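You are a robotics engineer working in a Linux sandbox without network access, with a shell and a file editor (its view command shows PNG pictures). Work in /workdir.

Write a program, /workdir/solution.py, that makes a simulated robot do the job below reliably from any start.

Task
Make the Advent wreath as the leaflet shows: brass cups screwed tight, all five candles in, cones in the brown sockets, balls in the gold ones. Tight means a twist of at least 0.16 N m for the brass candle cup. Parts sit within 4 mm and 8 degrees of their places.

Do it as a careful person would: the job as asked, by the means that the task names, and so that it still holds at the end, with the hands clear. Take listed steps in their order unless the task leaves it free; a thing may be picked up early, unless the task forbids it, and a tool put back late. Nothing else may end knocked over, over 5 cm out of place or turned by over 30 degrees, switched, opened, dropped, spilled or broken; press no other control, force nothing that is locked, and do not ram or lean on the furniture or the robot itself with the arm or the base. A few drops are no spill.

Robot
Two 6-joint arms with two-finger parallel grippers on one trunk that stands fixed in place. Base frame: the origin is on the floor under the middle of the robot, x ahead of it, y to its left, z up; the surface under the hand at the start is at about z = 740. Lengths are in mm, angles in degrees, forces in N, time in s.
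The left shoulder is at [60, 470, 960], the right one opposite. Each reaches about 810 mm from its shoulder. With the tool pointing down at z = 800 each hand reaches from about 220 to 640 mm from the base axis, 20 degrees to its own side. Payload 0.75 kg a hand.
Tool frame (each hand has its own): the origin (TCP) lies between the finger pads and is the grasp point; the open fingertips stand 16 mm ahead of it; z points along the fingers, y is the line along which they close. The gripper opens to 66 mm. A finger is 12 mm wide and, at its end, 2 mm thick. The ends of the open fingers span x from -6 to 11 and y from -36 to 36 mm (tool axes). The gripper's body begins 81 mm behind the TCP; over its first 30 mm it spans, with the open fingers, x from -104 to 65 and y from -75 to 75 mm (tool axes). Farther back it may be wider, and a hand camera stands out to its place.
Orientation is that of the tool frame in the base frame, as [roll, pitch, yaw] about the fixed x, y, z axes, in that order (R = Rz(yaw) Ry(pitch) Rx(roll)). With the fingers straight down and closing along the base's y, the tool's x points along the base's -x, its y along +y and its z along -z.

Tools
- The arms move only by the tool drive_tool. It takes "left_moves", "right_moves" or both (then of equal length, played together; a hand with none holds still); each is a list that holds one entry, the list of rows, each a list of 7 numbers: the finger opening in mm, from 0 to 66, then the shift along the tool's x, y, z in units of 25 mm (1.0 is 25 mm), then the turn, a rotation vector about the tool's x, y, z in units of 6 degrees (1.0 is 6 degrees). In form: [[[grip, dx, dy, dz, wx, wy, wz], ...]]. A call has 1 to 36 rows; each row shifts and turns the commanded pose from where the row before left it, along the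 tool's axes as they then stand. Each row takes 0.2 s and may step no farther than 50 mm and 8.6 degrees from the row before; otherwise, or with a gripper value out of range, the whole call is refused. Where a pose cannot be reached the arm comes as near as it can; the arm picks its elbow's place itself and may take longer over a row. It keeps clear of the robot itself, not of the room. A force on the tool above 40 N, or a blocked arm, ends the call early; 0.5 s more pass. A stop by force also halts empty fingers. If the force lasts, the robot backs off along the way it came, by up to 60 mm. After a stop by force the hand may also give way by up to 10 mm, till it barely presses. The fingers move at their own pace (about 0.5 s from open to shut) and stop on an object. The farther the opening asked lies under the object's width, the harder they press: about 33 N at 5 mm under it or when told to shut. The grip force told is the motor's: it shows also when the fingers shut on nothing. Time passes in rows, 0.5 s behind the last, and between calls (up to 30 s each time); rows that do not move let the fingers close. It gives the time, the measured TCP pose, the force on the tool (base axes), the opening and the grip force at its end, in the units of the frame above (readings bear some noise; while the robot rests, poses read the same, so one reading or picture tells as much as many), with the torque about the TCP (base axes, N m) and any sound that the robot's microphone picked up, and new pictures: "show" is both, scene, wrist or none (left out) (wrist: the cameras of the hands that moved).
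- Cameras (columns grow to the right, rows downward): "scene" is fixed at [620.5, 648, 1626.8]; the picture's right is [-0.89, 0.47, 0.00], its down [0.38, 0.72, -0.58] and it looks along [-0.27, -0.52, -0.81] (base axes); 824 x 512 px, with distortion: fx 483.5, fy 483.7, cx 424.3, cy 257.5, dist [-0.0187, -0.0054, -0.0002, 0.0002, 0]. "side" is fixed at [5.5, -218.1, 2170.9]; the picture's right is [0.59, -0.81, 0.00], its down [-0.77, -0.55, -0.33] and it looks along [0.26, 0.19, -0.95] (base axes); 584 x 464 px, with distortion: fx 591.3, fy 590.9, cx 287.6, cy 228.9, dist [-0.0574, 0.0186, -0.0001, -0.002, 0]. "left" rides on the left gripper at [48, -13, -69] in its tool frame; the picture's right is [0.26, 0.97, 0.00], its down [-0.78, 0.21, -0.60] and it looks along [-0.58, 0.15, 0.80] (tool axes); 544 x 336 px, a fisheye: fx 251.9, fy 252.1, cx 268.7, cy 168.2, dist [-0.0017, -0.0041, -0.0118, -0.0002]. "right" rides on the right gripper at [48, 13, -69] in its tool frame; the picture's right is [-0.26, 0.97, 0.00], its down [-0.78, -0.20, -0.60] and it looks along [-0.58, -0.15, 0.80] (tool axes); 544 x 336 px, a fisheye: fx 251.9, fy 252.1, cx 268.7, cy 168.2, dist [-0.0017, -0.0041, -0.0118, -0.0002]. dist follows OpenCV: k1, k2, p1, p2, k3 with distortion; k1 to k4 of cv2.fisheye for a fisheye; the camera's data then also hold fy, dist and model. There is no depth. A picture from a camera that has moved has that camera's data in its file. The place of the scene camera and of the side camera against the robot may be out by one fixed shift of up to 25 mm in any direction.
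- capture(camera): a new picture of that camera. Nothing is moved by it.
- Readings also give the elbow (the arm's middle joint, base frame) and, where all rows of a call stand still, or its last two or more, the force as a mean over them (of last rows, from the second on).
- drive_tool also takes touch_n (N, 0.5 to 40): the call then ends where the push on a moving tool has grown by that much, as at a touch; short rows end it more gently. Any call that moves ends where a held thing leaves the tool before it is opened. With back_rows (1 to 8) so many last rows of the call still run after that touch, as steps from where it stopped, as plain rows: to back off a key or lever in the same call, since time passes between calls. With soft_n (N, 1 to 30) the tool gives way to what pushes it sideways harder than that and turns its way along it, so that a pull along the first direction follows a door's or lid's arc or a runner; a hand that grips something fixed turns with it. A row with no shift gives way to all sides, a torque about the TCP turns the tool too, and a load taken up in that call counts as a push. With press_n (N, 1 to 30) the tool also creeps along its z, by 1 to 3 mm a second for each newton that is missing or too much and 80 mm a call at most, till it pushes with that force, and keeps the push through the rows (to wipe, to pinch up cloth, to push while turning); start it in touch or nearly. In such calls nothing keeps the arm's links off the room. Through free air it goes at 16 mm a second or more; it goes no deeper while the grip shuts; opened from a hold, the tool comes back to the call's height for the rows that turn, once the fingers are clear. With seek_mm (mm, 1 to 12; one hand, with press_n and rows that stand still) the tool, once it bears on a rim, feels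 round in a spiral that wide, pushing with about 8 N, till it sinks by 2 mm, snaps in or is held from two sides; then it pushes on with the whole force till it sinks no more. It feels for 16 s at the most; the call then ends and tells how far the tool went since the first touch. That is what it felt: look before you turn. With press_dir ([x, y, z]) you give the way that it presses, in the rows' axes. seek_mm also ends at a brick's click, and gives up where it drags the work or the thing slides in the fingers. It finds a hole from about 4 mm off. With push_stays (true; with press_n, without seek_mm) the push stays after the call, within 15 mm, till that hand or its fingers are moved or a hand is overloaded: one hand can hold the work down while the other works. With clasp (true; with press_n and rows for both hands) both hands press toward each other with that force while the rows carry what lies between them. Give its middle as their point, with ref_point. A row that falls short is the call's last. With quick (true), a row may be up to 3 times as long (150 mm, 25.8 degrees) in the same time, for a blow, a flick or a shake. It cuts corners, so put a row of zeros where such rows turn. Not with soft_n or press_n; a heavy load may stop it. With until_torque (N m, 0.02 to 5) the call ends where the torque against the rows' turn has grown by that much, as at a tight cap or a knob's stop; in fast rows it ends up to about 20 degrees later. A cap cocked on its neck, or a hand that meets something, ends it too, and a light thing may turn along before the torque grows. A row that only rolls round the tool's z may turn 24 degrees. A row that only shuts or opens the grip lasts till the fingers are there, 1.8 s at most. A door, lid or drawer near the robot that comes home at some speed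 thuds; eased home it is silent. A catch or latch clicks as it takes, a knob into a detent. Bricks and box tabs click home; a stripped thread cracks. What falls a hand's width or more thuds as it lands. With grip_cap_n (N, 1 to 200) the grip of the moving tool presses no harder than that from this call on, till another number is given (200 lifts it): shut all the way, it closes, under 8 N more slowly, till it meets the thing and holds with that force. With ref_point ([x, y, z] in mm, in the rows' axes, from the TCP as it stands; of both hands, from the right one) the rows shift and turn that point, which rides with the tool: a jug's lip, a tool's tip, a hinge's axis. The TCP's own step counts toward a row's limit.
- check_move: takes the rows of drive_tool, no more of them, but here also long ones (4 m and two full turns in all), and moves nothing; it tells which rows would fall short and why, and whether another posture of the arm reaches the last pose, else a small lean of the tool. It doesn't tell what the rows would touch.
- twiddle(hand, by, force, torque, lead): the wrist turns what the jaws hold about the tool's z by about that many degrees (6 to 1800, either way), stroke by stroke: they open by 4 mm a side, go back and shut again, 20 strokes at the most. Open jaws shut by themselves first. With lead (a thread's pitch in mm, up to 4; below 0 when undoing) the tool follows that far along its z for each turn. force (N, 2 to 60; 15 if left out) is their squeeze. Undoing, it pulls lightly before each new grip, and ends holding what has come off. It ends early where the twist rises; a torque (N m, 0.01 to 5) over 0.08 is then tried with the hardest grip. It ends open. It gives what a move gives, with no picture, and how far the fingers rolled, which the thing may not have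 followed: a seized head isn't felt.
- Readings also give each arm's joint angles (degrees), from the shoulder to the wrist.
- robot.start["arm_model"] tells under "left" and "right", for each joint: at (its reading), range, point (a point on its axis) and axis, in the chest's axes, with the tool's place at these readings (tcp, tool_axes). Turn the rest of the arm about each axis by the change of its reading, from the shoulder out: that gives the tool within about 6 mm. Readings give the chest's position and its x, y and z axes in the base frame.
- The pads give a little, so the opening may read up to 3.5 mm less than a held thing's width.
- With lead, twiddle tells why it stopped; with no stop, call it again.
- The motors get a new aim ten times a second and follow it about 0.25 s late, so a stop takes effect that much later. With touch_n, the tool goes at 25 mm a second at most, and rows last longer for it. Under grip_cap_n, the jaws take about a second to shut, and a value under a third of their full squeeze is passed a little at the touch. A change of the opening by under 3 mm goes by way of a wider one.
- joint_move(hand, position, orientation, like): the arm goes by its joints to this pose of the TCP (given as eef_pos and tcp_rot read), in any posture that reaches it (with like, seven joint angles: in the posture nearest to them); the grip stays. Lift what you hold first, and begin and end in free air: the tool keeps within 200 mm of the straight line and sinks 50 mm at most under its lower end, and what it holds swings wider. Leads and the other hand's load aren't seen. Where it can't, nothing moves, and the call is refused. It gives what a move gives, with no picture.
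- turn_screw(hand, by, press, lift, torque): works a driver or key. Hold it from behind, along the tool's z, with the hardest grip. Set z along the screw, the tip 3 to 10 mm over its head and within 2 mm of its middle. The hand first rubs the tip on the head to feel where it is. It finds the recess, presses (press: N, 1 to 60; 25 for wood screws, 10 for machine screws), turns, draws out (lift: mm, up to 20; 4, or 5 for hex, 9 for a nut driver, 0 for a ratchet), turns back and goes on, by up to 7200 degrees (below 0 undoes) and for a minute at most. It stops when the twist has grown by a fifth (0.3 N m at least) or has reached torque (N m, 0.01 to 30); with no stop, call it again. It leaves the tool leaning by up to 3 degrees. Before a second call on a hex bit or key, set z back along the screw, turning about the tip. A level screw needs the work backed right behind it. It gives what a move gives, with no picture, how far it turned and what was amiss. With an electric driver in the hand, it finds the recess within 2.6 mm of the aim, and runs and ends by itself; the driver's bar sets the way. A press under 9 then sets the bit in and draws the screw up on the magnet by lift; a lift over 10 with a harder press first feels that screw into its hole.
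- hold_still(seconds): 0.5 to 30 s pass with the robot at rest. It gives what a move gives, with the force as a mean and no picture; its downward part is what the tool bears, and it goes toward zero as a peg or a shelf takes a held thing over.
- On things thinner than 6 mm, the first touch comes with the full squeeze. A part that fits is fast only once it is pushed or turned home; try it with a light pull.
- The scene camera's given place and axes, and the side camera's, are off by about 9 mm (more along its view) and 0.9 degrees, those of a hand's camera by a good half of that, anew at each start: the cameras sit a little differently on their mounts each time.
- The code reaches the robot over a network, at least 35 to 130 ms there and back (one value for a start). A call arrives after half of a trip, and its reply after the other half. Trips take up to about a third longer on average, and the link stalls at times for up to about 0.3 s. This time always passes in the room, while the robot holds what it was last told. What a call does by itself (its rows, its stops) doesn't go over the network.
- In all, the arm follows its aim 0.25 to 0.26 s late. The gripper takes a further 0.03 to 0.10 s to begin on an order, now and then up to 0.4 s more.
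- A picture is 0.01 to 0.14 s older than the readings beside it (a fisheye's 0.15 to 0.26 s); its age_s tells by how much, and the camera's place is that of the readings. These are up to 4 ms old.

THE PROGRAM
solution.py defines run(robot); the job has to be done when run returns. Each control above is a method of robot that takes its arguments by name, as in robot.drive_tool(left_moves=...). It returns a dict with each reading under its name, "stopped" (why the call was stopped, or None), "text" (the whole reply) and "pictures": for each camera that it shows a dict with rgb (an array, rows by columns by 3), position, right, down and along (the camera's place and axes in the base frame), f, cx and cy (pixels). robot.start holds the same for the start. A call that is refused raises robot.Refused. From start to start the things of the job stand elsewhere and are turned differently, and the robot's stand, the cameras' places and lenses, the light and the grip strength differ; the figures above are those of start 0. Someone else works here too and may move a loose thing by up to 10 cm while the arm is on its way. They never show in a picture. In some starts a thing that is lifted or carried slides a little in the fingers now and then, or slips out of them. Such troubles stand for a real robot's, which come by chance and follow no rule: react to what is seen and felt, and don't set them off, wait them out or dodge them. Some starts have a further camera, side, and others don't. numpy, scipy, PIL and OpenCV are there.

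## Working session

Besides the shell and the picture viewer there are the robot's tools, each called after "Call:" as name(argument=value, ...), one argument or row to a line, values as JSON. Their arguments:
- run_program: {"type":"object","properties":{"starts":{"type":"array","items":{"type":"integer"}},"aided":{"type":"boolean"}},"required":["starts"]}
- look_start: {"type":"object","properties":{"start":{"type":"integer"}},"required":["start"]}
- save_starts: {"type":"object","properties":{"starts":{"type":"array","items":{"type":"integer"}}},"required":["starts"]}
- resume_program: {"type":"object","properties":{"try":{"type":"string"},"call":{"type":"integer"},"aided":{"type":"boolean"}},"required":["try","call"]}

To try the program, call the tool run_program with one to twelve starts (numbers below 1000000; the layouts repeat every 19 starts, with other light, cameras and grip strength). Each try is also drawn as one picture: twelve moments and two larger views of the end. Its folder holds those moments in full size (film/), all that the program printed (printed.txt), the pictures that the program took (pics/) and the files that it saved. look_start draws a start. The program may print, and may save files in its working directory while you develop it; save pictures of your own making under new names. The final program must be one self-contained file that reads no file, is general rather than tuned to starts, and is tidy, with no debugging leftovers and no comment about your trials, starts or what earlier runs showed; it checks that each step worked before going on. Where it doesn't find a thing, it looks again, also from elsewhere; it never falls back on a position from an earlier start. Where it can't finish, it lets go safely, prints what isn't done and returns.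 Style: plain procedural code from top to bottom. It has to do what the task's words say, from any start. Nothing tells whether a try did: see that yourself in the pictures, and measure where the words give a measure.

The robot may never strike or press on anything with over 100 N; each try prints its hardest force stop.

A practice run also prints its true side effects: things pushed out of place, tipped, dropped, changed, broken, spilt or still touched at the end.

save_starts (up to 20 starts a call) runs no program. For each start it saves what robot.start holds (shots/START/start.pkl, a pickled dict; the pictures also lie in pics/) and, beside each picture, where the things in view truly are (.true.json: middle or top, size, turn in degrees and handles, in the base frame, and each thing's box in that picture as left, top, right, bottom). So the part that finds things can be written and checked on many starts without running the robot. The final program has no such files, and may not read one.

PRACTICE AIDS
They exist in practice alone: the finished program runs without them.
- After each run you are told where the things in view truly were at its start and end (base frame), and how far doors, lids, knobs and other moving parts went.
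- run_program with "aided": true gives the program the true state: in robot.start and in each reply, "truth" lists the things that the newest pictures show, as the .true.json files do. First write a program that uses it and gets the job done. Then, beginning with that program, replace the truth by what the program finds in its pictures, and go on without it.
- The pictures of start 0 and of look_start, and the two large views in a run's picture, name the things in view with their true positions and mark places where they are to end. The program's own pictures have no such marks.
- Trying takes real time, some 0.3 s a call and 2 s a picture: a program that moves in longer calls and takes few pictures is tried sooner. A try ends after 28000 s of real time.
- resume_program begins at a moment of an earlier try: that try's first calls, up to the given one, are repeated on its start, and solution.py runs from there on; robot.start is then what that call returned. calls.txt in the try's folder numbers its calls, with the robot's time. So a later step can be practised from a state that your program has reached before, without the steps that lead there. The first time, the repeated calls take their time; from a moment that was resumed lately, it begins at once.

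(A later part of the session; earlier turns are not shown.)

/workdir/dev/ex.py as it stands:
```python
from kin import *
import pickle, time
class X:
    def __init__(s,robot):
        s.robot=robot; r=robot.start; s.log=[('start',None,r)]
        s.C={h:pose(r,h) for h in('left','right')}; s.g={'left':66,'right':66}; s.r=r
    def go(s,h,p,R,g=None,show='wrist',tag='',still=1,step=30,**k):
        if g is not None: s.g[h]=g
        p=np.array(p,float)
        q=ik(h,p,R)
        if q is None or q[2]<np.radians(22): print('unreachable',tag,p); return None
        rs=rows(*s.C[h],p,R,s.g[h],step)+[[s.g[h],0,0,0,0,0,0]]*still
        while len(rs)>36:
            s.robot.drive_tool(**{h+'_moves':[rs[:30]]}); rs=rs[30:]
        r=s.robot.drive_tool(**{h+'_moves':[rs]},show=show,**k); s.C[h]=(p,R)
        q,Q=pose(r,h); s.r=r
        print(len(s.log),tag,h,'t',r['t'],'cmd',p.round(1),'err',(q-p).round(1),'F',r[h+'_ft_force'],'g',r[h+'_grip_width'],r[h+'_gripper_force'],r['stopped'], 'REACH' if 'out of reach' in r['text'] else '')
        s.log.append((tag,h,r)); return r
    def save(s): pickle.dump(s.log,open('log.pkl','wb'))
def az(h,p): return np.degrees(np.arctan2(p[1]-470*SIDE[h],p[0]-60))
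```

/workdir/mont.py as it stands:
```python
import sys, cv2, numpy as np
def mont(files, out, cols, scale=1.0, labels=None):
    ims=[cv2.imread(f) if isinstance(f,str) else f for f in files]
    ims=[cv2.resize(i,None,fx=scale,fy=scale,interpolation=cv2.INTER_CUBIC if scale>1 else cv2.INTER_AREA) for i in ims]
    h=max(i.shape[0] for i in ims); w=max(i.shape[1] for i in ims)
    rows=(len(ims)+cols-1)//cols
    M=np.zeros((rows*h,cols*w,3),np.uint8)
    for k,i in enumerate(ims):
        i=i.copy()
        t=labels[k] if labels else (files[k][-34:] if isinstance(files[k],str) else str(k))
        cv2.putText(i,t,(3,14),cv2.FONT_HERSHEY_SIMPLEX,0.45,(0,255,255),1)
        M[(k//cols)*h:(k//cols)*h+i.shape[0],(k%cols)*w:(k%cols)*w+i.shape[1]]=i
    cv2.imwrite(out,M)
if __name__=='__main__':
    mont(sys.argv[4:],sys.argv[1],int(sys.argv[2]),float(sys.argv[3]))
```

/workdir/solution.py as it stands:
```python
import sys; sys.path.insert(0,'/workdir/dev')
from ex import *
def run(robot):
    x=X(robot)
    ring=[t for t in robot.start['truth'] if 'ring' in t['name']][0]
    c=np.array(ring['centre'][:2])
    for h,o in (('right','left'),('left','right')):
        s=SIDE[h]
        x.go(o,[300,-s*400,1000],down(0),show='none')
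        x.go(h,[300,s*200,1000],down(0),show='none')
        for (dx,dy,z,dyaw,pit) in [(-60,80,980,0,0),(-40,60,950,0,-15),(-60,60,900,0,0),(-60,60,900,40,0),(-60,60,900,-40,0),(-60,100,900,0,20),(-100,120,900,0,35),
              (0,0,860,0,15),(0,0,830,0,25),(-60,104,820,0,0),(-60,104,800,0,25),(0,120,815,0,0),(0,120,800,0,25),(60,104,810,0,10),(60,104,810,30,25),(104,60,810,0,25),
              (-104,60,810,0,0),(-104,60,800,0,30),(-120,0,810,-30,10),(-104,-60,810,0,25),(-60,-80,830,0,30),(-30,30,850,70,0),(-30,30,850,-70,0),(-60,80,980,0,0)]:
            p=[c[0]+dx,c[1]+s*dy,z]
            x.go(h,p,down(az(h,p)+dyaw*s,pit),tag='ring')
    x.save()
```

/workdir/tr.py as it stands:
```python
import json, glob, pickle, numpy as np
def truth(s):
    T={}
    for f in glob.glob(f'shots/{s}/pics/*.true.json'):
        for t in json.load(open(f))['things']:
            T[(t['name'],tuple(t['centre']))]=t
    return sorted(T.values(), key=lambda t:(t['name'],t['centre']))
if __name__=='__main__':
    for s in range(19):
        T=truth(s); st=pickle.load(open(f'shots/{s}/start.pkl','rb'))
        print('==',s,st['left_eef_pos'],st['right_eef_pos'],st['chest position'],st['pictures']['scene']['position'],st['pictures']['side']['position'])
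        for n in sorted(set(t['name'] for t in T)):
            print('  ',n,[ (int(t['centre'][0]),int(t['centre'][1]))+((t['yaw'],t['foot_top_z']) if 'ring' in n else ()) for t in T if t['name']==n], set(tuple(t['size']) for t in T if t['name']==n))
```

```bash
cd /workdir; ls -la --time-style=full-iso runs/*/log.pkl runs/*/solution.py; cat runs/004*/printed.txt | cut -c1-150
```

```text
-rw-r--r-- 1 agent agent  9015458 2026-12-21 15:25:37.504313404 +0000 runs/002_start0/log.pkl
-rw-r--r-- 1 agent agent     2519 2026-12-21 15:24:49.855426766 +0000 runs/002_start0/solution.py
-rw-r--r-- 1 agent agent   215575 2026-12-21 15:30:50.712324198 +0000 runs/003_start0/log.pkl
-rw-r--r-- 1 agent agent     1415 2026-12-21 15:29:49.635082315 +0000 runs/003_start0/solution.py
-rw-r--r-- 1 agent agent 29742985 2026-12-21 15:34:36.360331975 +0000 runs/004_start0/log.pkl
-rw-r--r-- 1 agent agent      983 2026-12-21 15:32:12.382271833 +0000 runs/004_start0/solution.py
-rw-r--r-- 1 agent agent 29743018 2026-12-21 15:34:33.868331889 +0000 runs/004_start1/log.pkl
-rw-r--r-- 1 agent agent      983 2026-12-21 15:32:13.410801890 +0000 runs/004_start1/solution.py
-rw-r--r-- 1 agent agent 27531054 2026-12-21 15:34:23.588331535 +0000 runs/004_start3/log.pkl
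-rw-r--r-- 1 agent agent      983 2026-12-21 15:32:13.855692150 +0000 runs/004_start3/solution.py
1  left t 2.4 cmd [ 300.  400. 1000.] err [ 1.5 -2.2 -0.1] F [3.1, -1.1, 0.9] g 66.1 0.1 None 
2  right t 3.8 cmd [ 300. -200. 1000.] err [ 0.   2.9 -0.9] F [2.3, 4.4, 0.4] g 66.1 0.0 None 
3 ring right t 6.5 cmd [332. -68. 980.] err [ 0.7 -3.   1.2] F [-2.2, -5.8, -1.3] g 66.1 0.0 None 
4 ring right t 7.9 cmd [352. -48. 950.] err [-2.3  1.4  1. ] F [-6.4, -8.9, -1.7] g 66.1 0.0 None 
5 ring right t 9.3 cmd [332. -48. 900.] err [ 4.  -2.4 -7.3] F [4.3, 7.0, -0.5] g 66.1 0.0 None 
6 ring right t 11.5 cmd [332. -48. 900.] err [ 2.8 -2.6 -7.3] F [1.8, 2.9, -0.9] g 66.1 0.0 None 
7 ring right t 15.0 cmd [332. -48. 900.] err [ 2.3 -1.6 -7.1] F [2.5, 3.8, -1.6] g 66.1 0.0 None 
8 ring right t 17.4 cmd [332. -88. 900.] err [-1.5  2.2 -5.4] F [3.1, 3.8, -0.8] g 66.1 0.1 None 
9 ring right t 18.8 cmd [ 292. -108.  900.] err [ 1.9 -1.2 -2.6] F [2.0, 3.7, -1.5] g 66.1 0.0 None 
10 ring right t 20.9 cmd [392.  12. 860.] err [-4.3 -0.2 -0.5] F [-4.8, -6.3, -0.1] g 66.1 0.0 None 
11 ring right t 22.0 cmd [392.  12. 830.] err [ -2.7   1.  -11.7] F [4.1, 6.0, -2.0] g 66.1 0.1 None 
12 ring right t 23.8 cmd [332. -92. 820.] err [-1.3  1.6 -7.4] F [3.3, 4.8, -1.7] g 66.1 0.0 None 
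13 ring right t 25.6 cmd [332. -92. 800.] err [-0.8  0.2 -2.8] F [-0.7, 0.5, 2.5] g 66.1 0.1 None 
14 ring right t 27.4 cmd [ 392. -108.  815.] err [-4.   0.9  0.8] F [-4.6, -5.0, 0.5] g 66.1 0.1 None 
15 ring right t 29.1 cmd [ 392. -108.  800.] err [-2.6  2.4 -5.1] F [2.9, 4.0, -2.4] g 66.1 0.0 None 
16 ring right t 30.5 cmd [452. -92. 810.] err [-2.1  0.7  0.9] F [-4.1, -3.9, 0.7] g 66.1 0.1 None 
17 ring right t 32.6 cmd [452. -92. 810.] err [ 1.5 -2.6 -8.3] F [4.9, 4.9, -2.3] g 66.1 0.1 None 
18 ring right t 34.5 cmd [496. -48. 810.] err [-3.   0.7  0.5] F [-4.8, -5.2, 1.1] g 66.1 0.0 None 
19 ring right t 36.7 cmd [288. -48. 810.] err [ 2.   0.5 -7.7] F [3.2, 6.3, -2.9] g 66.1 0.0 None 
20 ring right t 38.5 cmd [288. -48. 800.] err [ 0.2 -0.1 -5. ] F [2.9, 4.0, -3.7] g 66.1 0.1 None 
21 ring right t 40.6 cmd [272.  12. 810.] err [ 2.5 -3.9  0.5] F [-2.7, -4.8, 0.6] g 66.1 0.0 None 
22 ring right t 42.7 cmd [288.  72. 810.] err [ 2.6 -4.2 -1. ] F [-1.5, -6.6, 1.4] g 66.1 0.0 None 
23 ring right t 43.8 cmd [332.  92. 830.] err [-0.4 -1.9 -0.4] F [-4.0, -6.7, 1.7] g 66.1 0.1 None 
24 ring right t 47.4 cmd [362. -18. 850.] err [-1.1  1.3  0.2] F [-3.9, -7.3, 0.1] g 66.1 0.0 None 
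25 ring right t 53.0 cmd [362. -18. 850.] err [-0.5  1.6 -0.1] F [0.3, 1.4, 0.4] g 66.1 0.1 None 
26 ring right t 56.2 cmd [332. -68. 980.] err [-0.2  2.4 -8.4] F [3.6, 5.0, -0.6] g 66.1 0.1 None 
27  right t 59.3 cmd [ 300. -400. 1000.] err [-1.1  3.5 -1.3] F [3.6, 2.6, 1.5] g 66.1 0.0 None 
28  left t 61.5 cmd [ 300.  200. 1000.] err [-1.3  1.3  1.5] F [-2.1, 3.1, -0.3] g 66.1 0.1 None 
29 ring left t 64.2 cmd [332.  92. 980.] err [0.8 3.6 1.4] F [-3.0, 5.2, -1.0] g 66.1 0.2 None 
30 ring left t 65.6 cmd [352.  72. 950.] err [-0.3 -0.2  2.3] F [-4.8, 6.3, -2.6] g 66.1 0.1 None 
31 ring left t 67.0 cmd [332.  72. 900.] err [ 2.2  1.2 -7.3] F [4.4, -5.9, -0.1] g 66.1 0.0 None 
32 ring left t 69.1 cmd [332.  72. 900.] err [ 2.4  1.2 -7.3] F [4.5, -5.8, -1.3] g 66.1 0.0 None 
33 ring left t 72.7 cmd [332.  72. 900.] err [ 1.7  1.7 -6.8] F [0.8, -1.3, -1.7] g 66.1 0.1 None 
34 ring left t 75.1 cmd [332. 112. 900.] err [-1.9 -2.1 -4.1] F [3.6, -4.6, -1.0] g 66.1 0.0 None 
35 ring left t 76.5 cmd [292. 132. 900.] err [ 2.5  0.9 -2.6] F [1.5, -3.5, -1.4] g 66.1 0.0 None 
36 ring left t 78.4 cmd [392.  12. 860.] err [-4.   0.6  0.7] F [-4.6, 4.8, 0.3] g 66.1 0.0 None 
37 ring left t 79.6 cmd [392.  12. 830.] err [ -1.8  -1.1 -10.7] F [3.9, -5.3, -1.9] g 66.1 0.1 None 
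38 ring left t 81.4 cmd [332. 116. 820.] err [-0.4 -1.  -5.9] F [3.4, -4.3, -2.8] g 66.1 0.1 None 
39 ring left t 83.1 cmd [332. 116. 800.] err [-0.5 -1.4 -4. ] F [1.9, -4.0, -2.3] g 66.1 0.1 None 
40 ring left t 85.0 cmd [392. 132. 815.] err [-1.2 -0.4  2.3] F [-3.9, 4.2, 1.4] g 66.1 0.1 None 
41 ring left t 86.8 cmd [392. 132. 800.] err [-1.6 -2.5 -4.5] F [2.9, -3.9, -3.1] g 66.1 0.1 None 
42 ring left t 88.1 cmd [452. 116. 810.] err [-1.3 -2.2  0.9] F [-3.4, 3.4, 1.8] g 66.1 0.1 None 
43 ring left t 90.2 cmd [452. 116. 810.] err [ 1.8  2.5 -7.5] F [3.3, -4.3, -1.9] g 66.1 0.1 None 
44 ring left t 92.1 cmd [496.  72. 810.] err [-2.9 -1.7  2. ] F [-4.5, 3.8, 0.8] g 66.1 0.1 None 
45 ring left t 94.3 cmd [288.  72. 810.] err [ 1.2  1.  -5.9] F [2.4, -3.1, -1.8] g 66.1 0.2 None 
46 ring left t 96.1 cmd [288.  72. 800.] err [ 0.8  0.3 -4.8] F [0.7, -3.2, -3.1] g 66.1 0.1 None 
47 ring left t 98.3 cmd [272.  12. 810.] err [3.7 4.  0.7] F [-3.1, 4.4, 1.3] g 66.1 0.0 None 
48 ring left t 100.3 cmd [288. -48. 810.] err [ 3.4  4.5 -0.3] F [-1.0, 4.8, 1.2] g 66.1 0.0 None 
49 ring left t 101.5 cmd [332. -68. 830.] err [-0.1 -0.2 -0.6] F [-3.0, 4.1, 1.9] g 66.1 0.1 None 
50 ring left t 105.0 cmd [362.  42. 850.] err [-1.7 -1.4  1.2] F [-3.4, 3.4, -0.1] g 66.1 0.1 None 
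51 ring left t 110.6 cmd [362.  42. 850.] err [-0.9 -0.9  0.6] F [-1.2, 2.1, 0.4] g 66.1 0.0 None 
52 ring left t 113.7 cmd [332.  92. 980.] err [-0.7 -3.2 -7.8] F [3.5, -6.0, -0.5] g 66.1 0.1 None 
1  left t 3.0 cmd [ 300.  400. 1000.] err [-0.3 -3.  -0.7] F [3.3, -1.8, 0.2] g 65.8 0.1 None 
2  right t 4.8 cmd [ 300. -200. 1000.] err [ 2.4  0.4 -2.2] F [3.3, 4.2, 0.9] g 65.9 0.0 None 
3 ring right t 7.6 cmd [313. -97. 980.] err [ 1.7 -3.6 -0.9] F [-3.3, -5.1, -2.2] g 65.9 0.1 None 
4 ring right t 9.0 cmd [333. -77. 950.] err [-1.8  0.5  0. ] F [-5.9, -6.3, -1.2] g 65.9 0.1 None 
5 ring right t 10.4 cmd [313. -77. 900.] err [ 3.5 -0.8 -6.2] F [3.5, 5.0, 0.0] g 65.9 0.1 None 
6 ring right t 12.6 cmd [313. -77. 900.] err [ 3.  -1.8 -7. ] F [1.7, 3.0, -1.0] g 65.9 0.0 None 
7 ring right t 16.2 cmd [313. -77. 900.] err [ 3.3 -1.6 -6.9] F [3.0, 4.9, -1.0] g 65.9 0.0 None 
8 ring right t 18.6 cmd [ 313. -117.  900.] err [ 0.9  0.9 -4.3] F [3.9, 4.1, -1.4] g 65.9 0.0 None 
9 ring right t 20.1 cmd [ 273. -137.  900.] err [ 3.4 -1.  -1.9] F [2.0, 3.4, -1.3] g 65.9 0.1 None 
10 ring right t 22.1 cmd [373. -17. 860.] err [-2.9 -1.3 -2. ] F [-4.3, -5.7, 0.0] g 65.9 0.1 None 
11 ring right t 23.4 cmd [373. -17. 830.] err [-0.6 -0.2 -9.9] F [3.4, 5.5, -2.8] g 65.9 0.1 None 
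12 ring right t 25.2 cmd [ 313. -121.  820.] err [ 0.9  0.  -5.3] F [2.2, 3.4, -1.8] g 65.9 0.0 None 
13 ring right t 27.0 cmd [ 313. -121.  800.] err [ 1.4  0.3 -3.6] F [2.6, 4.7, -2.9] g 65.9 0.0 None 
14 ring right t 28.8 cmd [ 373. -137.  815.] err [-1.1  0.   1.1] F [-4.2, -4.1, 0.1] g 65.9 0.1 None 
15 ring right t 30.6 cmd [ 373. -137.  800.] err [ 0.2  1.6 -4.1] F [2.8, 4.3, -2.6] g 65.9 0.0 None 
16 ring right t 31.9 cmd [ 433. -121.  810.] err [-1.2 -0.3  0.5] F [-4.1, -3.7, 0.9] g 65.9 0.0 None 
17 ring right t 33.9 cmd [ 433. -121.  810.] err [ 3.2 -2.1 -7. ] F [3.6, 4.6, -1.9] g 65.9 0.1 None 
18 ring right t 35.9 cmd [477. -77. 810.] err [-3.6 -0.1  0.4] F [-5.0, -4.3, 1.3] g 65.9 0.0 None 
19 ring right t 38.1 cmd [269. -77. 810.] err [ 5.  -1.5 -6.2] F [1.7, 4.6, -2.7] g 65.9 0.0 None 
20 ring right t 39.9 cmd [269. -77. 800.] err [ 4.2 -1.8 -5.2] F [2.5, 4.5, -3.0] g 65.9 0.0 None 
21 ring right t 42.1 cmd [253. -17. 810.] err [ 4.6 -4.8 -1.8] F [-2.9, -4.5, 1.0] g 65.9 0.1 None 
22 ring right t 44.1 cmd [269.  43. 810.] err [ 5.3 -5.7 -2. ] F [-1.6, -5.3, 1.0] g 65.9 0.1 None 
23 ring right t 45.3 cmd [313.  63. 830.] err [ 0.1 -4.2 -3.5] F [-2.6, -5.0, 0.4] g 65.9 0.2 None 
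24 ring right t 49.0 cmd [343. -47. 850.] err [-0.5 -0.9 -3.3] F [0.5, -1.1, 0.9] g 65.9 0.0 None 
25 ring right t 54.6 cmd [343. -47. 850.] err [ 0.1 -0.3 -1.9] F [-1.2, -2.6, 0.8] g 65.9 0.1 None 
26 ring right t 57.8 cmd [313. -97. 980.] err [-0.1  2.2 -7.6] F [3.1, 5.0, 1.0] g 65.9 0.0 None 
27  right t 60.8 cmd [ 300. -400. 1000.] err [ 2.1  1.8 -0.4] F [3.4, 2.1, 1.8] g 65.9 0.2 None 
28  left t 63.0 cmd [ 300.  200. 1000.] err [-1.7  2.5 -0.7] F [-2.3, 3.7, -1.6] g 65.8 0.1 None 
29 ring left t 65.7 cmd [313.  63. 980.] err [1.4 3.  0.4] F [-3.0, 4.2, -0.4] g 65.8 0.0 None 
30 ring left t 67.1 cmd [333.  43. 950.] err [-2.5 -1.8  1.3] F [-6.0, 8.6, -2.1] g 65.8 0.1 None 
31 ring left t 68.5 cmd [313.  43. 900.] err [ 3.2  0.8 -7.2] F [4.7, -6.7, -0.6] g 65.8 0.0 None 
32 ring left t 70.7 cmd [313.  43. 900.] err [ 2.6  1.2 -7.2] F [3.1, -4.0, -1.1] g 65.8 0.0 None 
33 ring left t 74.3 cmd [313.  43. 900.] err [ 1.9  0.6 -6.7] F [3.7, -6.0, 0.0] g 65.8 0.0 None 
34 ring left t 76.7 cmd [313.  83. 900.] err [-2.2 -1.9 -4.6] F [2.9, -6.1, -1.0] g 65.8 0.1 None 
35 ring left t 78.1 cmd [273. 103. 900.] err [ 2.2  0.4 -2.2] F [3.6, -3.4, -0.2] g 65.8 0.2 None 
36 ring left t 80.1 cmd [373. -17. 860.] err [-4.   0.2  1.4] F [-4.6, 6.0, 0.4] g 65.8 0.0 None 
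37 ring left t 81.3 cmd [373. -17. 830.] err [-3.6 -1.3 -9.9] F [4.1, -6.8, -1.8] g 65.8 0.1 None 
38 ring left t 83.1 cmd [313.  87. 820.] err [-2.2 -2.  -4.9] F [1.9, -4.8, -1.9] g 65.8 0.0 None 
39 ring left t 84.9 cmd [313.  87. 800.] err [-1.9 -1.2 -1.3] F [0.3, 0.0, 2.4] g 65.8 0.0 None 
40 ring left t 86.7 cmd [373. 103. 815.] err [-3.1  0.1  1.7] F [-3.8, 4.7, 0.8] g 65.8 0.1 None 
41 ring left t 88.5 cmd [373. 103. 800.] err [-2.9 -1.3 -5.3] F [2.7, -4.1, -2.7] g 65.8 0.1 None 
42 ring left t 89.8 cmd [433.  87. 810.] err [-4.1 -1.3  1.1] F [-4.6, 3.6, 0.6] g 65.8 0.0 None 
43 ring left t 91.8 cmd [433.  87. 810.] err [ 1.1  1.8 -7.2] F [4.4, -4.3, -2.4] g 65.8 0.0 None 
44 ring left t 93.7 cmd [477.  43. 810.] err [-4.3 -0.9  0.3] F [-3.9, 4.8, 1.2] g 65.8 0.1 None 
45 ring left t 95.9 cmd [269.  43. 810.] err [ 1.8  0.3 -5.7] F [3.2, -4.6, -1.1] g 65.8 0.0 None 
46 ring left t 97.7 cmd [269.  43. 800.] err [ 0.9 -0.7 -4.5] F [1.9, -4.8, -1.9] g 65.8 0.1 None 
47 ring left t 99.9 cmd [253. -17. 810.] err [2.4 3.2 1.7] F [-2.5, 6.5, 0.4] g 65.8 0.0 None 
48 ring left t 101.9 cmd [269. -77. 810.] err [2.4 4.  0.3] F [-2.8, 5.3, 1.2] g 65.8 0.1 None 
49 ring left t 103.0 cmd [313. -97. 830.] err [-1.4  1.7  0.9] F [-1.4, 6.7, 1.0] g 65.8 0.0 None 
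50 ring left t 106.6 cmd [343.  13. 850.] err [-2.   0.2 -0.3] F [-3.9, 5.3, -0.2] g 65.8 0.2 None 
51 ring left t 112.2 cmd [343.  13. 850.] err [-0.4 -1.5  1.1] F [0.3, -1.0, 0.3] g 65.8 0.0 None 
52 ring left t 115.4 cmd [313.  63. 980.] err [-0.9 -3.2 -7.8] F [3.7, -5.2, 0.2] g 65.8 0.0 None 
1  left t 2.9 cmd [ 300.  400. 1000.] err [ 3.1 -3.   0.2] F [3.3, -2.9, 0.8] g 66.2 0.0 None 
2  right t 4.7 cmd [ 300. -200. 1000.] err [ 0.3  3.3 -0.7] F [3.0, 3.7, 0.6] g 65.8 0.0 None 
3 ring right t 7.1 cmd [ 366. -147.  980.] err [-4.1  0.6  1. ] F [-4.0, -3.6, -1.9] g 65.8 0.1 None 
4 ring right t 8.5 cmd [ 386. -127.  950.] err [-1.5  0.4  1.4] F [-5.2, -4.8, -2.3] g 65.8 0.0 None 
5 ring right t 10.0 cmd [ 366. -127.  900.] err [ 3.6  0.3 -5.6] F [3.3, 4.9, -1.2] g 65.8 0.1 None 
6 ring right t 12.2 cmd [ 366. -127.  900.] err [ 1.5 -0.2 -5.3] F [3.3, 3.8, -1.2] g 65.8 0.0 None 
7 ring right t 15.8 cmd [ 366. -127.  900.] err [ 1.1 -0.2 -5.1] F [2.9, 3.7, -0.4] g 65.8 0.1 None 
8 ring right t 18.3 cmd [ 366. -167.  900.] err [-2.4  2.1 -3.3] F [3.8, 4.5, -1.3] g 65.8 0.0 None 
9 ring right t 19.7 cmd [ 326. -187.  900.] err [ 1.9 -0.1 -0.8] F [2.8, 2.9, -1.3] g 65.8 0.0 None 
10 ring right t 21.8 cmd [426. -67. 860.] err [ 0.  -3.8  1. ] F [-4.3, -4.8, 0.0] g 65.8 0.0 None 
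11 ring right t 23.0 cmd [426. -67. 830.] err [ 3.  -1.4 -5.9] F [3.2, 4.2, -1.3] g 65.8 0.1 None 
12 ring right t 24.8 cmd [ 366. -171.  820.] err [-0.9  2.7 -4.4] F [3.4, 4.2, -2.4] g 65.8 0.1 None 
13 ring right t 26.7 cmd [ 366. -171.  800.] err [ 0.7  1.2 -3.9] F [3.8, 2.8, -3.4] g 65.8 0.1 None 
14 ring right t 28.5 cmd [ 426. -187.  815.] err [-4.2  3.2 -0.5] F [-4.7, -2.6, -0.1] g 65.8 0.1 None 
15 ring right t 30.4 cmd [ 426. -187.  800.] err [-0.8  3.1 -4.8] F [3.3, 3.0, -1.7] g 65.8 0.0 None 
16 ring right t 31.9 cmd [ 486. -171.  810.] err [-2.9  3.4 -0.6] F [-5.0, -3.7, 0.2] g 65.8 0.0 None 
17 ring right t 33.9 cmd [ 486. -171.  810.] err [-0.6 -0.2 -8.2] F [4.2, 4.0, -2.3] g 65.8 0.0 None 
18 ring right t 36.0 cmd [ 530. -127.  810.] err [-4.3  4.3  0.8] F [-5.6, -3.1, 1.1] g 65.8 0.0 None 
19 ring right t 38.2 cmd [ 322. -127.  810.] err [ 0.5  3.9 -4.1] F [3.6, 4.2, -2.9] g 65.8 0.1 None 
20 ring right t 40.0 cmd [ 322. -127.  800.] err [-0.3  1.3 -2.4] F [2.4, 3.3, -3.1] g 65.8 0.0 None 
21 ring right t 42.2 cmd [306. -67. 810.] err [ 1.9 -2.2  2.6] F [-2.6, -4.6, 0.6] g 65.8 0.0 None 
22 ring right t 44.3 cmd [322.  -7. 810.] err [ 2.2 -2.8  2. ] F [-1.6, -3.8, 0.6] g 65.8 0.1 None 
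23 ring right t 45.5 cmd [366.  13. 830.] err [-2.7  1.1  2.4] F [-3.5, -4.4, 0.6] g 65.8 0.0 None 
24 ring right t 49.4 cmd [396. -97. 850.] err [-4.5  1.9  0.7] F [-4.2, -4.0, 1.0] g 65.8 0.2 None 
25 ring right t 55.0 cmd [396. -97. 850.] err [-2.7  1.8  1. ] F [-4.7, -4.9, 0.7] g 65.8 0.1 None 
26 ring right t 58.2 cmd [ 366. -147.  980.] err [-1.3  2.1 -7. ] F [3.1, 2.7, -1.8] g 65.8 0.1 None 
27  right t 60.9 cmd [ 300. -400. 1000.] err [ 1.   2.3 -2.8] F [3.6, 1.4, 1.3] g 65.8 0.0 None 
28  left t 63.1 cmd [ 300.  200. 1000.] err [-0.7  2.1  0.3] F [-3.6, 3.8, -1.7] g 66.2 0.0 None 
29 ring left t 65.9 cmd [366.  13. 980.] err [4.2 1.6 0.9] F [-6.2, 8.6, -2.7] g 66.2 0.1 None 
unreachable ring [386.  -7. 950.]
30 ring left t 67.3 cmd [366.  -7. 900.] err [ 6.7 -0.6  5.4] F [0.9, -1.8, 2.8] g 66.2 0.1 None 
31 ring left t 69.6 cmd [366.  -7. 900.] err [ 3.2  2.2 -5.4] F [3.9, -4.9, 0.5] g 66.2 0.0 None 
32 ring left t 73.2 cmd [366.  -7. 900.] err [ 3.6  0.1 -3. ] F [3.2, -5.3, 1.1] g 66.2 0.0 None 
33 ring left t 75.6 cmd [366.  33. 900.] err [-1.4 -2.1 -7.7] F [2.7, -5.6, -0.9] g 66.2 0.0 None 
34 ring left t 77.0 cmd [326.  53. 900.] err [ 2.4  0.3 -3.8] F [3.0, -4.6, -0.9] g 66.2 0.0 None 
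unreachable ring [426. -67. 860.]
35 ring left t 79.1 cmd [426. -67. 830.] err [-3.4 -3.3  1.7] F [-6.1, 7.9, -0.1] g 66.2 0.1 None 
36 ring left t 80.9 cmd [366.  37. 820.] err [-1.6 -1.6 -9.2] F [3.6, -6.8, -2.0] g 66.2 0.0 None 
37 ring left t 82.7 cmd [366.  37. 800.] err [-1.1 -0.9 -4.7] F [2.6, -3.3, -0.3] g 66.1 0.0 None 
38 ring left t 84.5 cmd [426.  53. 815.] err [-2.  -1.   2.1] F [-5.0, 6.0, 0.8] g 66.2 0.1 None 
39 ring left t 86.5 cmd [426.  53. 800.] err [-2.2 -1.2 -7.9] F [4.3, -4.1, -2.7] g 66.2 0.0 None 
40 ring left t 87.9 cmd [486.  37. 810.] err [-3.  -2.  -1.4] F [-6.7, 7.3, 0.8] g 66.2 0.0 None 
41 ring left t 89.9 cmd [486.  37. 810.] err [  0.7   1.6 -12.8] F [6.8, -6.2, -2.6] g 66.2 0.0 None 
42 ring left t 91.8 cmd [530.  -7. 810.] err [-2.9 -2.3  0.4] F [-7.9, 8.1, 1.5] g 66.2 0.1 None 
43 ring left t 94.0 cmd [322.  -7. 810.] err [ -0.1  -0.3 -11.2] F [3.9, -7.5, -2.0] g 66.2 0.0 None 
44 ring left t 95.8 cmd [322.  -7. 800.] err [ 0.   0.6 -7.9] F [3.1, -4.2, -3.1] g 66.2 0.1 None 
45 ring left t 98.0 cmd [306. -67. 810.] err [3.9 2.6 0.4] F [-4.2, 7.6, -0.3] g 66.2 0.1 None 
46 ring left t 100.1 cmd [ 322. -127.  810.] err [4.3 2.6 0.5] F [-1.5, 4.4, 1.3] g 66.2 0.1 None 
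47 ring left t 101.3 cmd [ 366. -147.  830.] err [ 0.6 -2.   0.1] F [-5.1, 11.2, 0.3] g 66.2 0.0 None 
unreachable ring [396. -37. 850.]
unreachable ring [396. -37. 850.]
48 ring left t 103.7 cmd [366.  13. 980.] err [ -1.3  -1.  -14.3] F [0.5, 0.5, -2.2] g 66.2 0.0 None 
```

```bash
cd /workdir/dev; cp ../mont.py .; cat > show.py <<'E'
import pickle,sys,cv2,numpy as np
from mont import mont
def load(run): return pickle.load(open(f'/workdir/runs/{run}/log.pkl','rb'))
if __name__=='__main__':
    L=load(sys.argv[1]); idx=[int(a) for a in sys.argv[4:]]
    mont([L[i][2]['pictures'][L[i][1]]['rgb'][:,:,::-1] for i in idx],'/workdir/v/m1.png',int(sys.argv[2]),float(sys.argv[3]),[str(i) for i in idx])
E
python3 show.py 004_start0 2 1.8 3 4 12 13 15 17
```

```text
(no output)
```

View /workdir/v/m1.png

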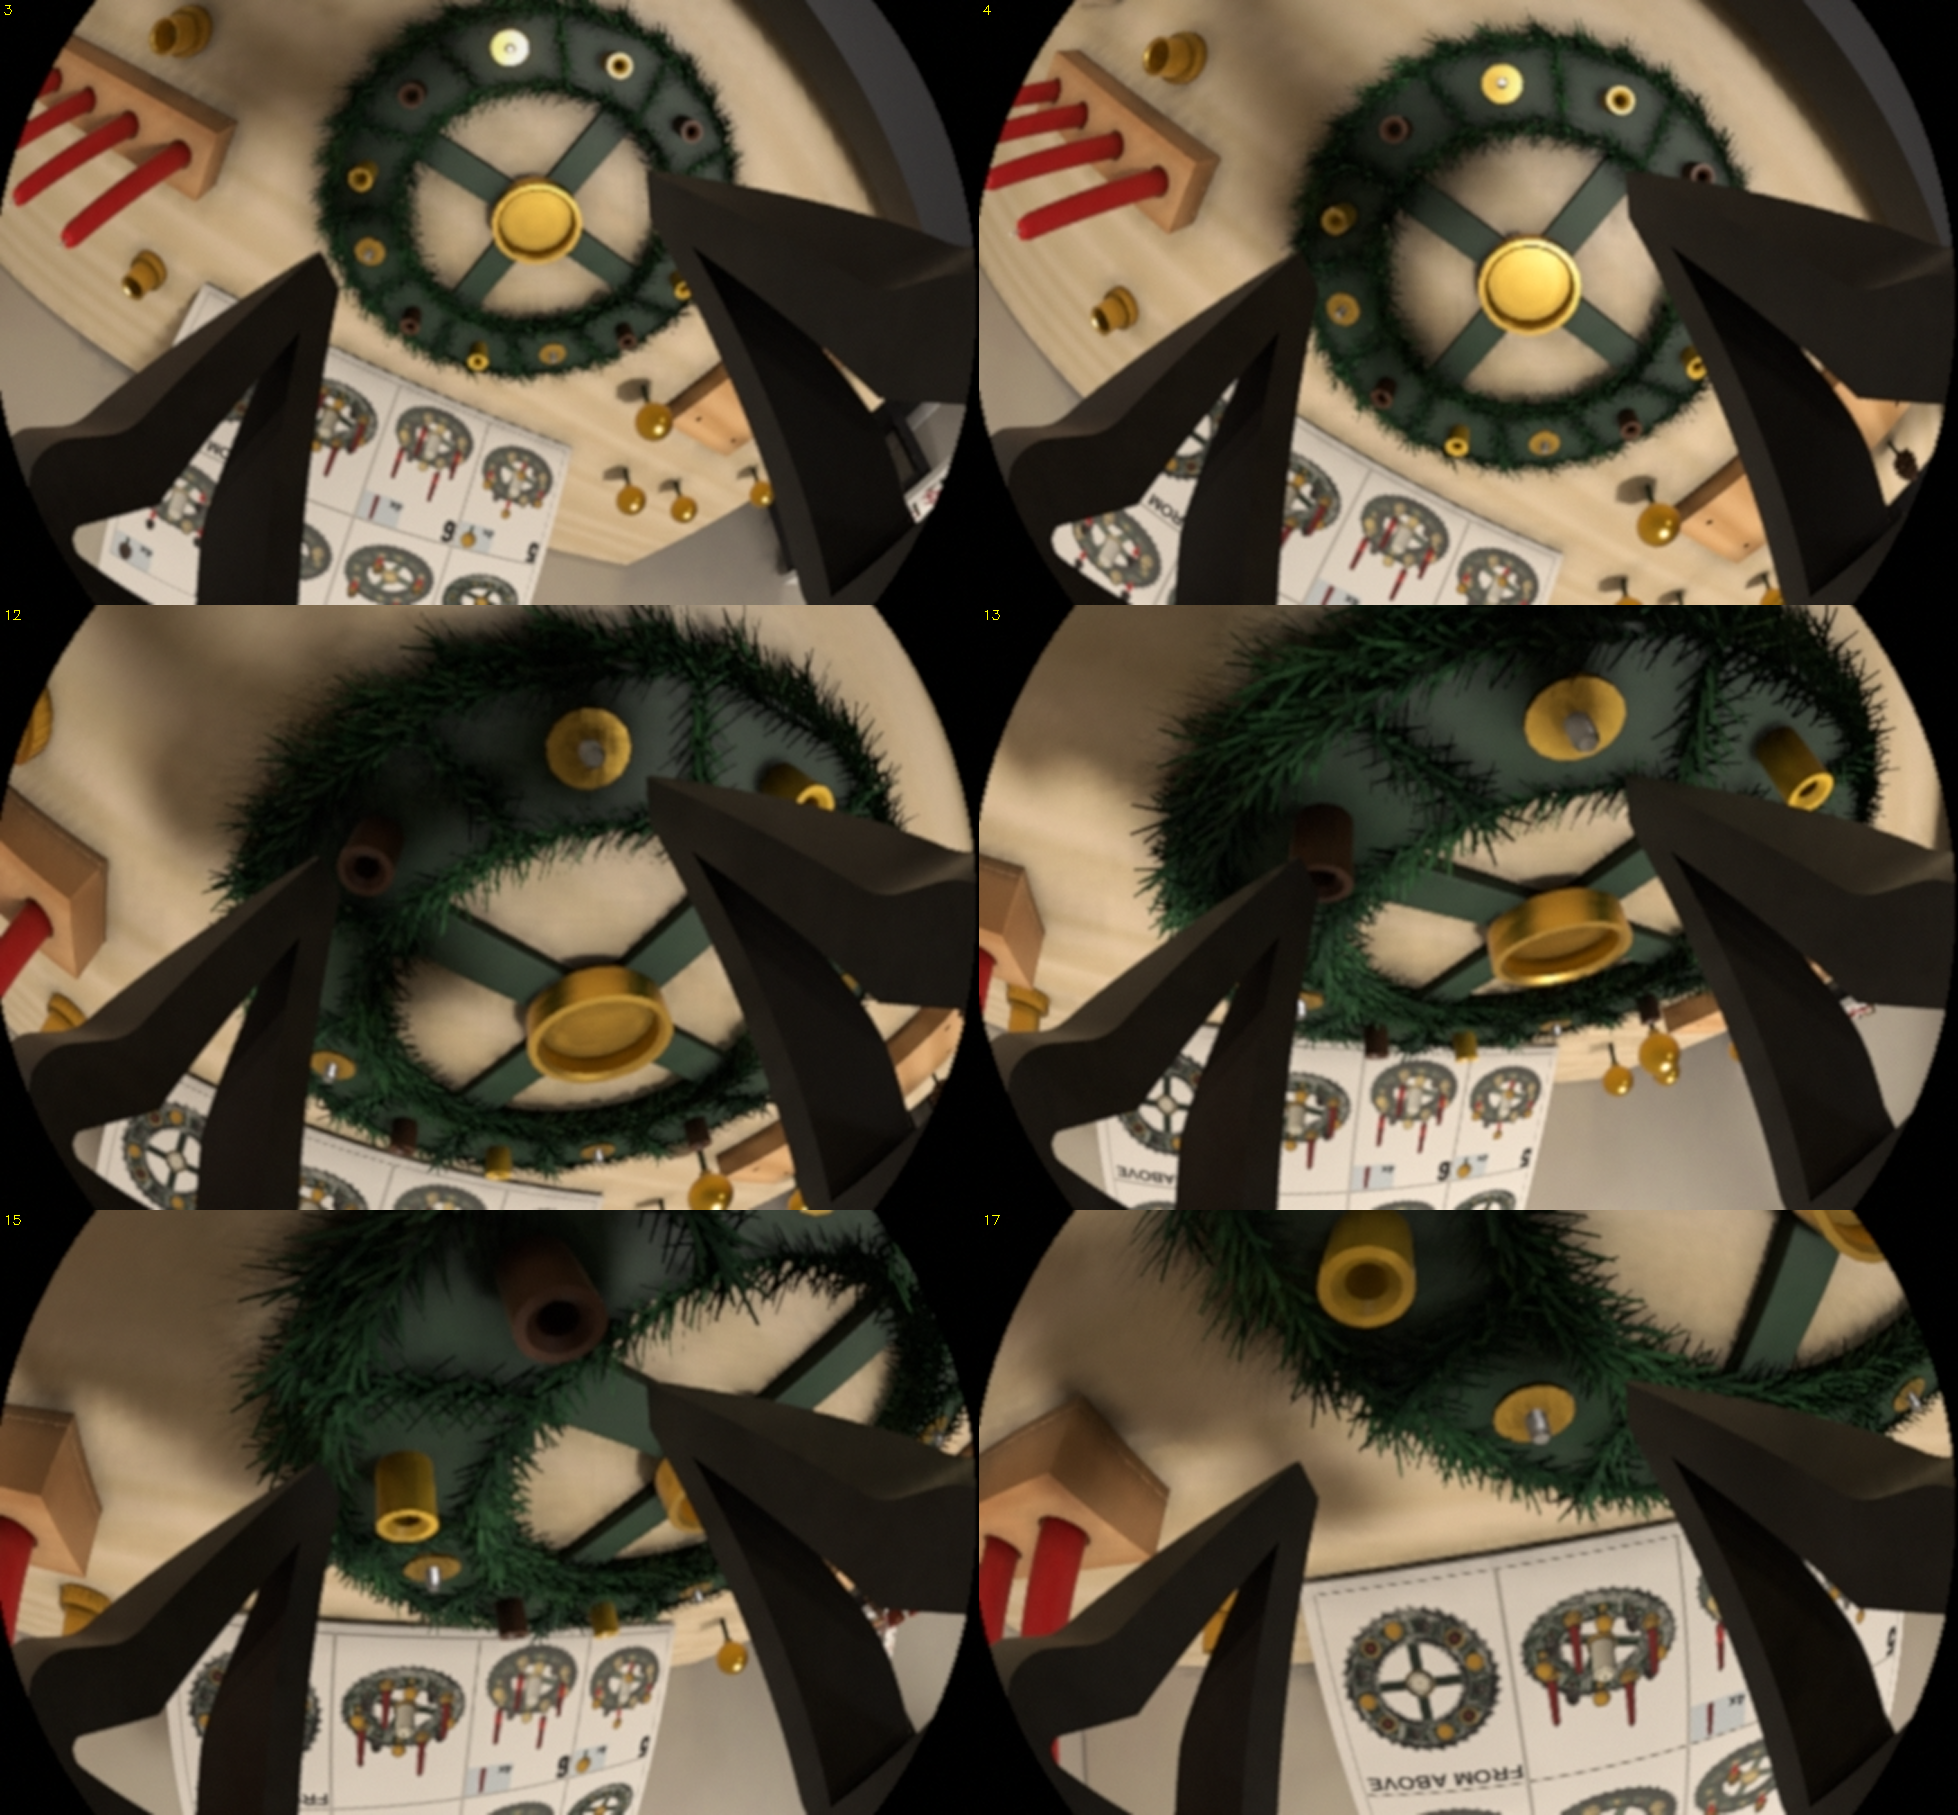

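```bash
cd /workdir/dev; cat > cam.py <<'E'
import numpy as np, cv2
def camR(pic): 
    M=np.array([pic['right'],pic['down'],pic['along']],float).T
    u,_,v=np.linalg.svd(M); return u@v
def lens(pic,Q):
    Q=np.asarray(Q,float); d=pic['dist']
    if pic['model']=='fisheye':
        r=np.hypot(Q[...,0],Q[...,1])+1e-9; t=np.arctan2(r,Q[...,2]); t2=np.minimum(t,1.35)**2
        s=t*(1+t2*(d[0]+t2*(d[1]+t2*(d[2]+t2*d[3]))))/r
        x,y=Q[...,0]*s,Q[...,1]*s
    else:
        x,y=Q[...,0]/Q[...,2],Q[...,1]/Q[...,2]; r2=x*x+y*y; k=1+r2*(d[0]+r2*(d[1]+r2*d[4]))
        x,y=x*k+2*d[2]*x*y+d[3]*(r2+2*x*x),y*k+d[2]*(r2+2*y*y)+2*d[3]*x*y
    return np.stack([pic['cx']+pic['f']*x,pic['cy']+pic['fy']*y],-1)
def project(pic,c,R,P): return lens(pic,(np.asarray(P,float)-c)@R)
def unlens(pic,uv):
    uv=np.asarray(uv,float); x=(uv[...,0]-pic['cx'])/pic['f']; y=(uv[...,1]-pic['cy'])/pic['fy']; d=pic['dist']
    r=np.hypot(x,y)+1e-9; t=r.copy()
    for _ in range(8):
        t2=np.minimum(t,1.35)**2
        t=r/(1+t2*(d[0]+t2*(d[1]+t2*(d[2]+t2*d[3])))) if pic['model']=='fisheye' else r/(1+t2*(d[0]+t2*d[1]))
    if pic['model']!='fisheye': t=np.arctan(t)
    return np.stack([x/r*np.sin(t),y/r*np.sin(t),np.cos(t)],-1)
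E
cat > ba0.py <<'E'
from cam import *; from show import load; from kin import *
from scipy.optimize import least_squares
L=load('004_start0')
# kind, k (quadrant: brown at 90k, gold 90k+30, washer 90k+60)
obs={3:((0,0),[('w',2,510,47),('g',2,619,65),('b',2,692,131),('g',1,683,290),('b',1,626,341),('w',0,552,354),('g',0,478,360),('b',0,410,325),('w',3,370,251),('g',3,359,179),('b',3,411,95),('d',0,537,224),
   ('p',(470,220,788),653,422),('p',(586,323,788.5),631,499),('p',(571,417,788.5),684,509),('p',(483,-238,896),68,242),('p',(484,-294,896),20,199),('p',(407,-284,776),167,37)]),
 4:((979,0),[('w',2,1502,84),('g',2,1620,100),('b',2,1703,175),('g',1,1697,367),('b',1,1631,427),('w',0,1544,443),('g',0,1457,445),('b',0,1382,395),('w',3,1342,309),('g',3,1334,220),('b',3,1394,129),('d',0,1530,287),('p',(470,220,788),1658,524),('p',(483,-238,896),1022,228),('p',(407,-284,776),1155,56)]),
 12:((0,605),[('w',2,589,748),('b',3,366,867),('g',2,815,799),('d',0,600,1035),('w',3,333,1066),('b',0,404,1148),('g',0,498,1175),('w',0,598,1151),('b',1,700,1143),('p',(470,220,788),710,1195)]),
 13:((979,605),[('w',2,1575,717),('g',2,1810,791),('b',3,1325,884),('d',0,1560,952),('b',0,1377,1055),('g',0,1466,1057),('p',(470,220,788),1659,1053),('p',(586,323,788.5),1617,1081)]),
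 15:((0,1210),[('b',3,560,1318),('g',3,408,1523),('w',3,432,1569),('b',0,512,1632),('g',0,605,1634),('p',(470,220,788),732,1658)])}
def f(x):
    Rb,Rg,Rw,ag,aw,zw,zd,yaw,cx,cy,zb=x[:11]; o=[]
    for n,(i,(off,ob)) in enumerate(obs.items()):
        pic=L[i][2]['pictures']['right']; c=pic['position']+x[11+6*n:14+6*n]; R=Rot.from_rotvec(x[14+6*n:17+6*n],degrees=True).as_matrix()@camR(pic)
        for k,j,u,v in ob:
            if k=='p': P=j
            else:
                r,a,z={'b':(Rb,0,zb),'g':(Rg,ag,778),'w':(Rw,aw,zw),'d':(0,0,zd)}[k]; a=np.radians(a+90*j+yaw); P=[cx+r*np.cos(a),cy+r*np.sin(a),z]
            o+=list(project(pic,c,R,P)-((np.array([u,v])-off+.5)/1.8-.5))
    return o
s=least_squares(f,[120,120,120,30,60,760,760,1,392,12,778]+[0]*30,loss='soft_l1')
print(s.x[:11].round(2),np.std(s.fun)); print(s.x[11:].reshape(-1,6).round(1))
E
python3 ba0.py
```

```text
[121.81 122.41 122.17  30.1   60.06 762.16 759.79 -14.   391.25  10.39
 776.64] 3.2069224711792135
[[-3.5  5.2 -9.4 -0.7 -1.4 -4.8]
 [-1.   1.2 -9.5 -0.8 -1.5 -4.3]
 [ 2.8  4.5 -9.1 -0.1 -0.4 -4.5]
 [ 3.7  5.2 -6.   0.8  1.8 -3.9]
 [ 4.2  4.1 -2.5 -0.3  1.7 -3.2]]
```

```bash
cd /workdir/dev; python3 mont.py ../v/m1.png 5 0.7 ../shots/{0..18}/pics/000_right.png; python3 -c "
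import cv2,pickle,numpy as np
from cam import *; from mont import mont
import sys; sys.path.insert(0,'..')
import os; os.chdir('..')
from tr import truth
ims=[]
for s in range(19):
    p=pickle.load(open(f'shots/{s}/start.pkl','rb'))['pictures']['side']
    c=[t for t in truth(s) if 'ring' in t['name']][0]['centre']
    X,Y=np.meshgrid(np.linspace(c[0]+500,c[0]+100,200),np.linspace(c[1]+330,c[1]-330,330),indexing='ij')
    uv=project(p,p['position'],camR(p),np.stack([X,Y,0*X+740+np.clip((X-c[0]-200)*1.5,0,300)*0],-1)).astype(np.float32)
    ims.append(cv2.remap(p['rgb'][:,:,::-1],uv[...,0],uv[...,1],cv2.INTER_CUBIC))
mont(ims,'v/m2.png',5,1.15)
"
```

```text
(no output)
```

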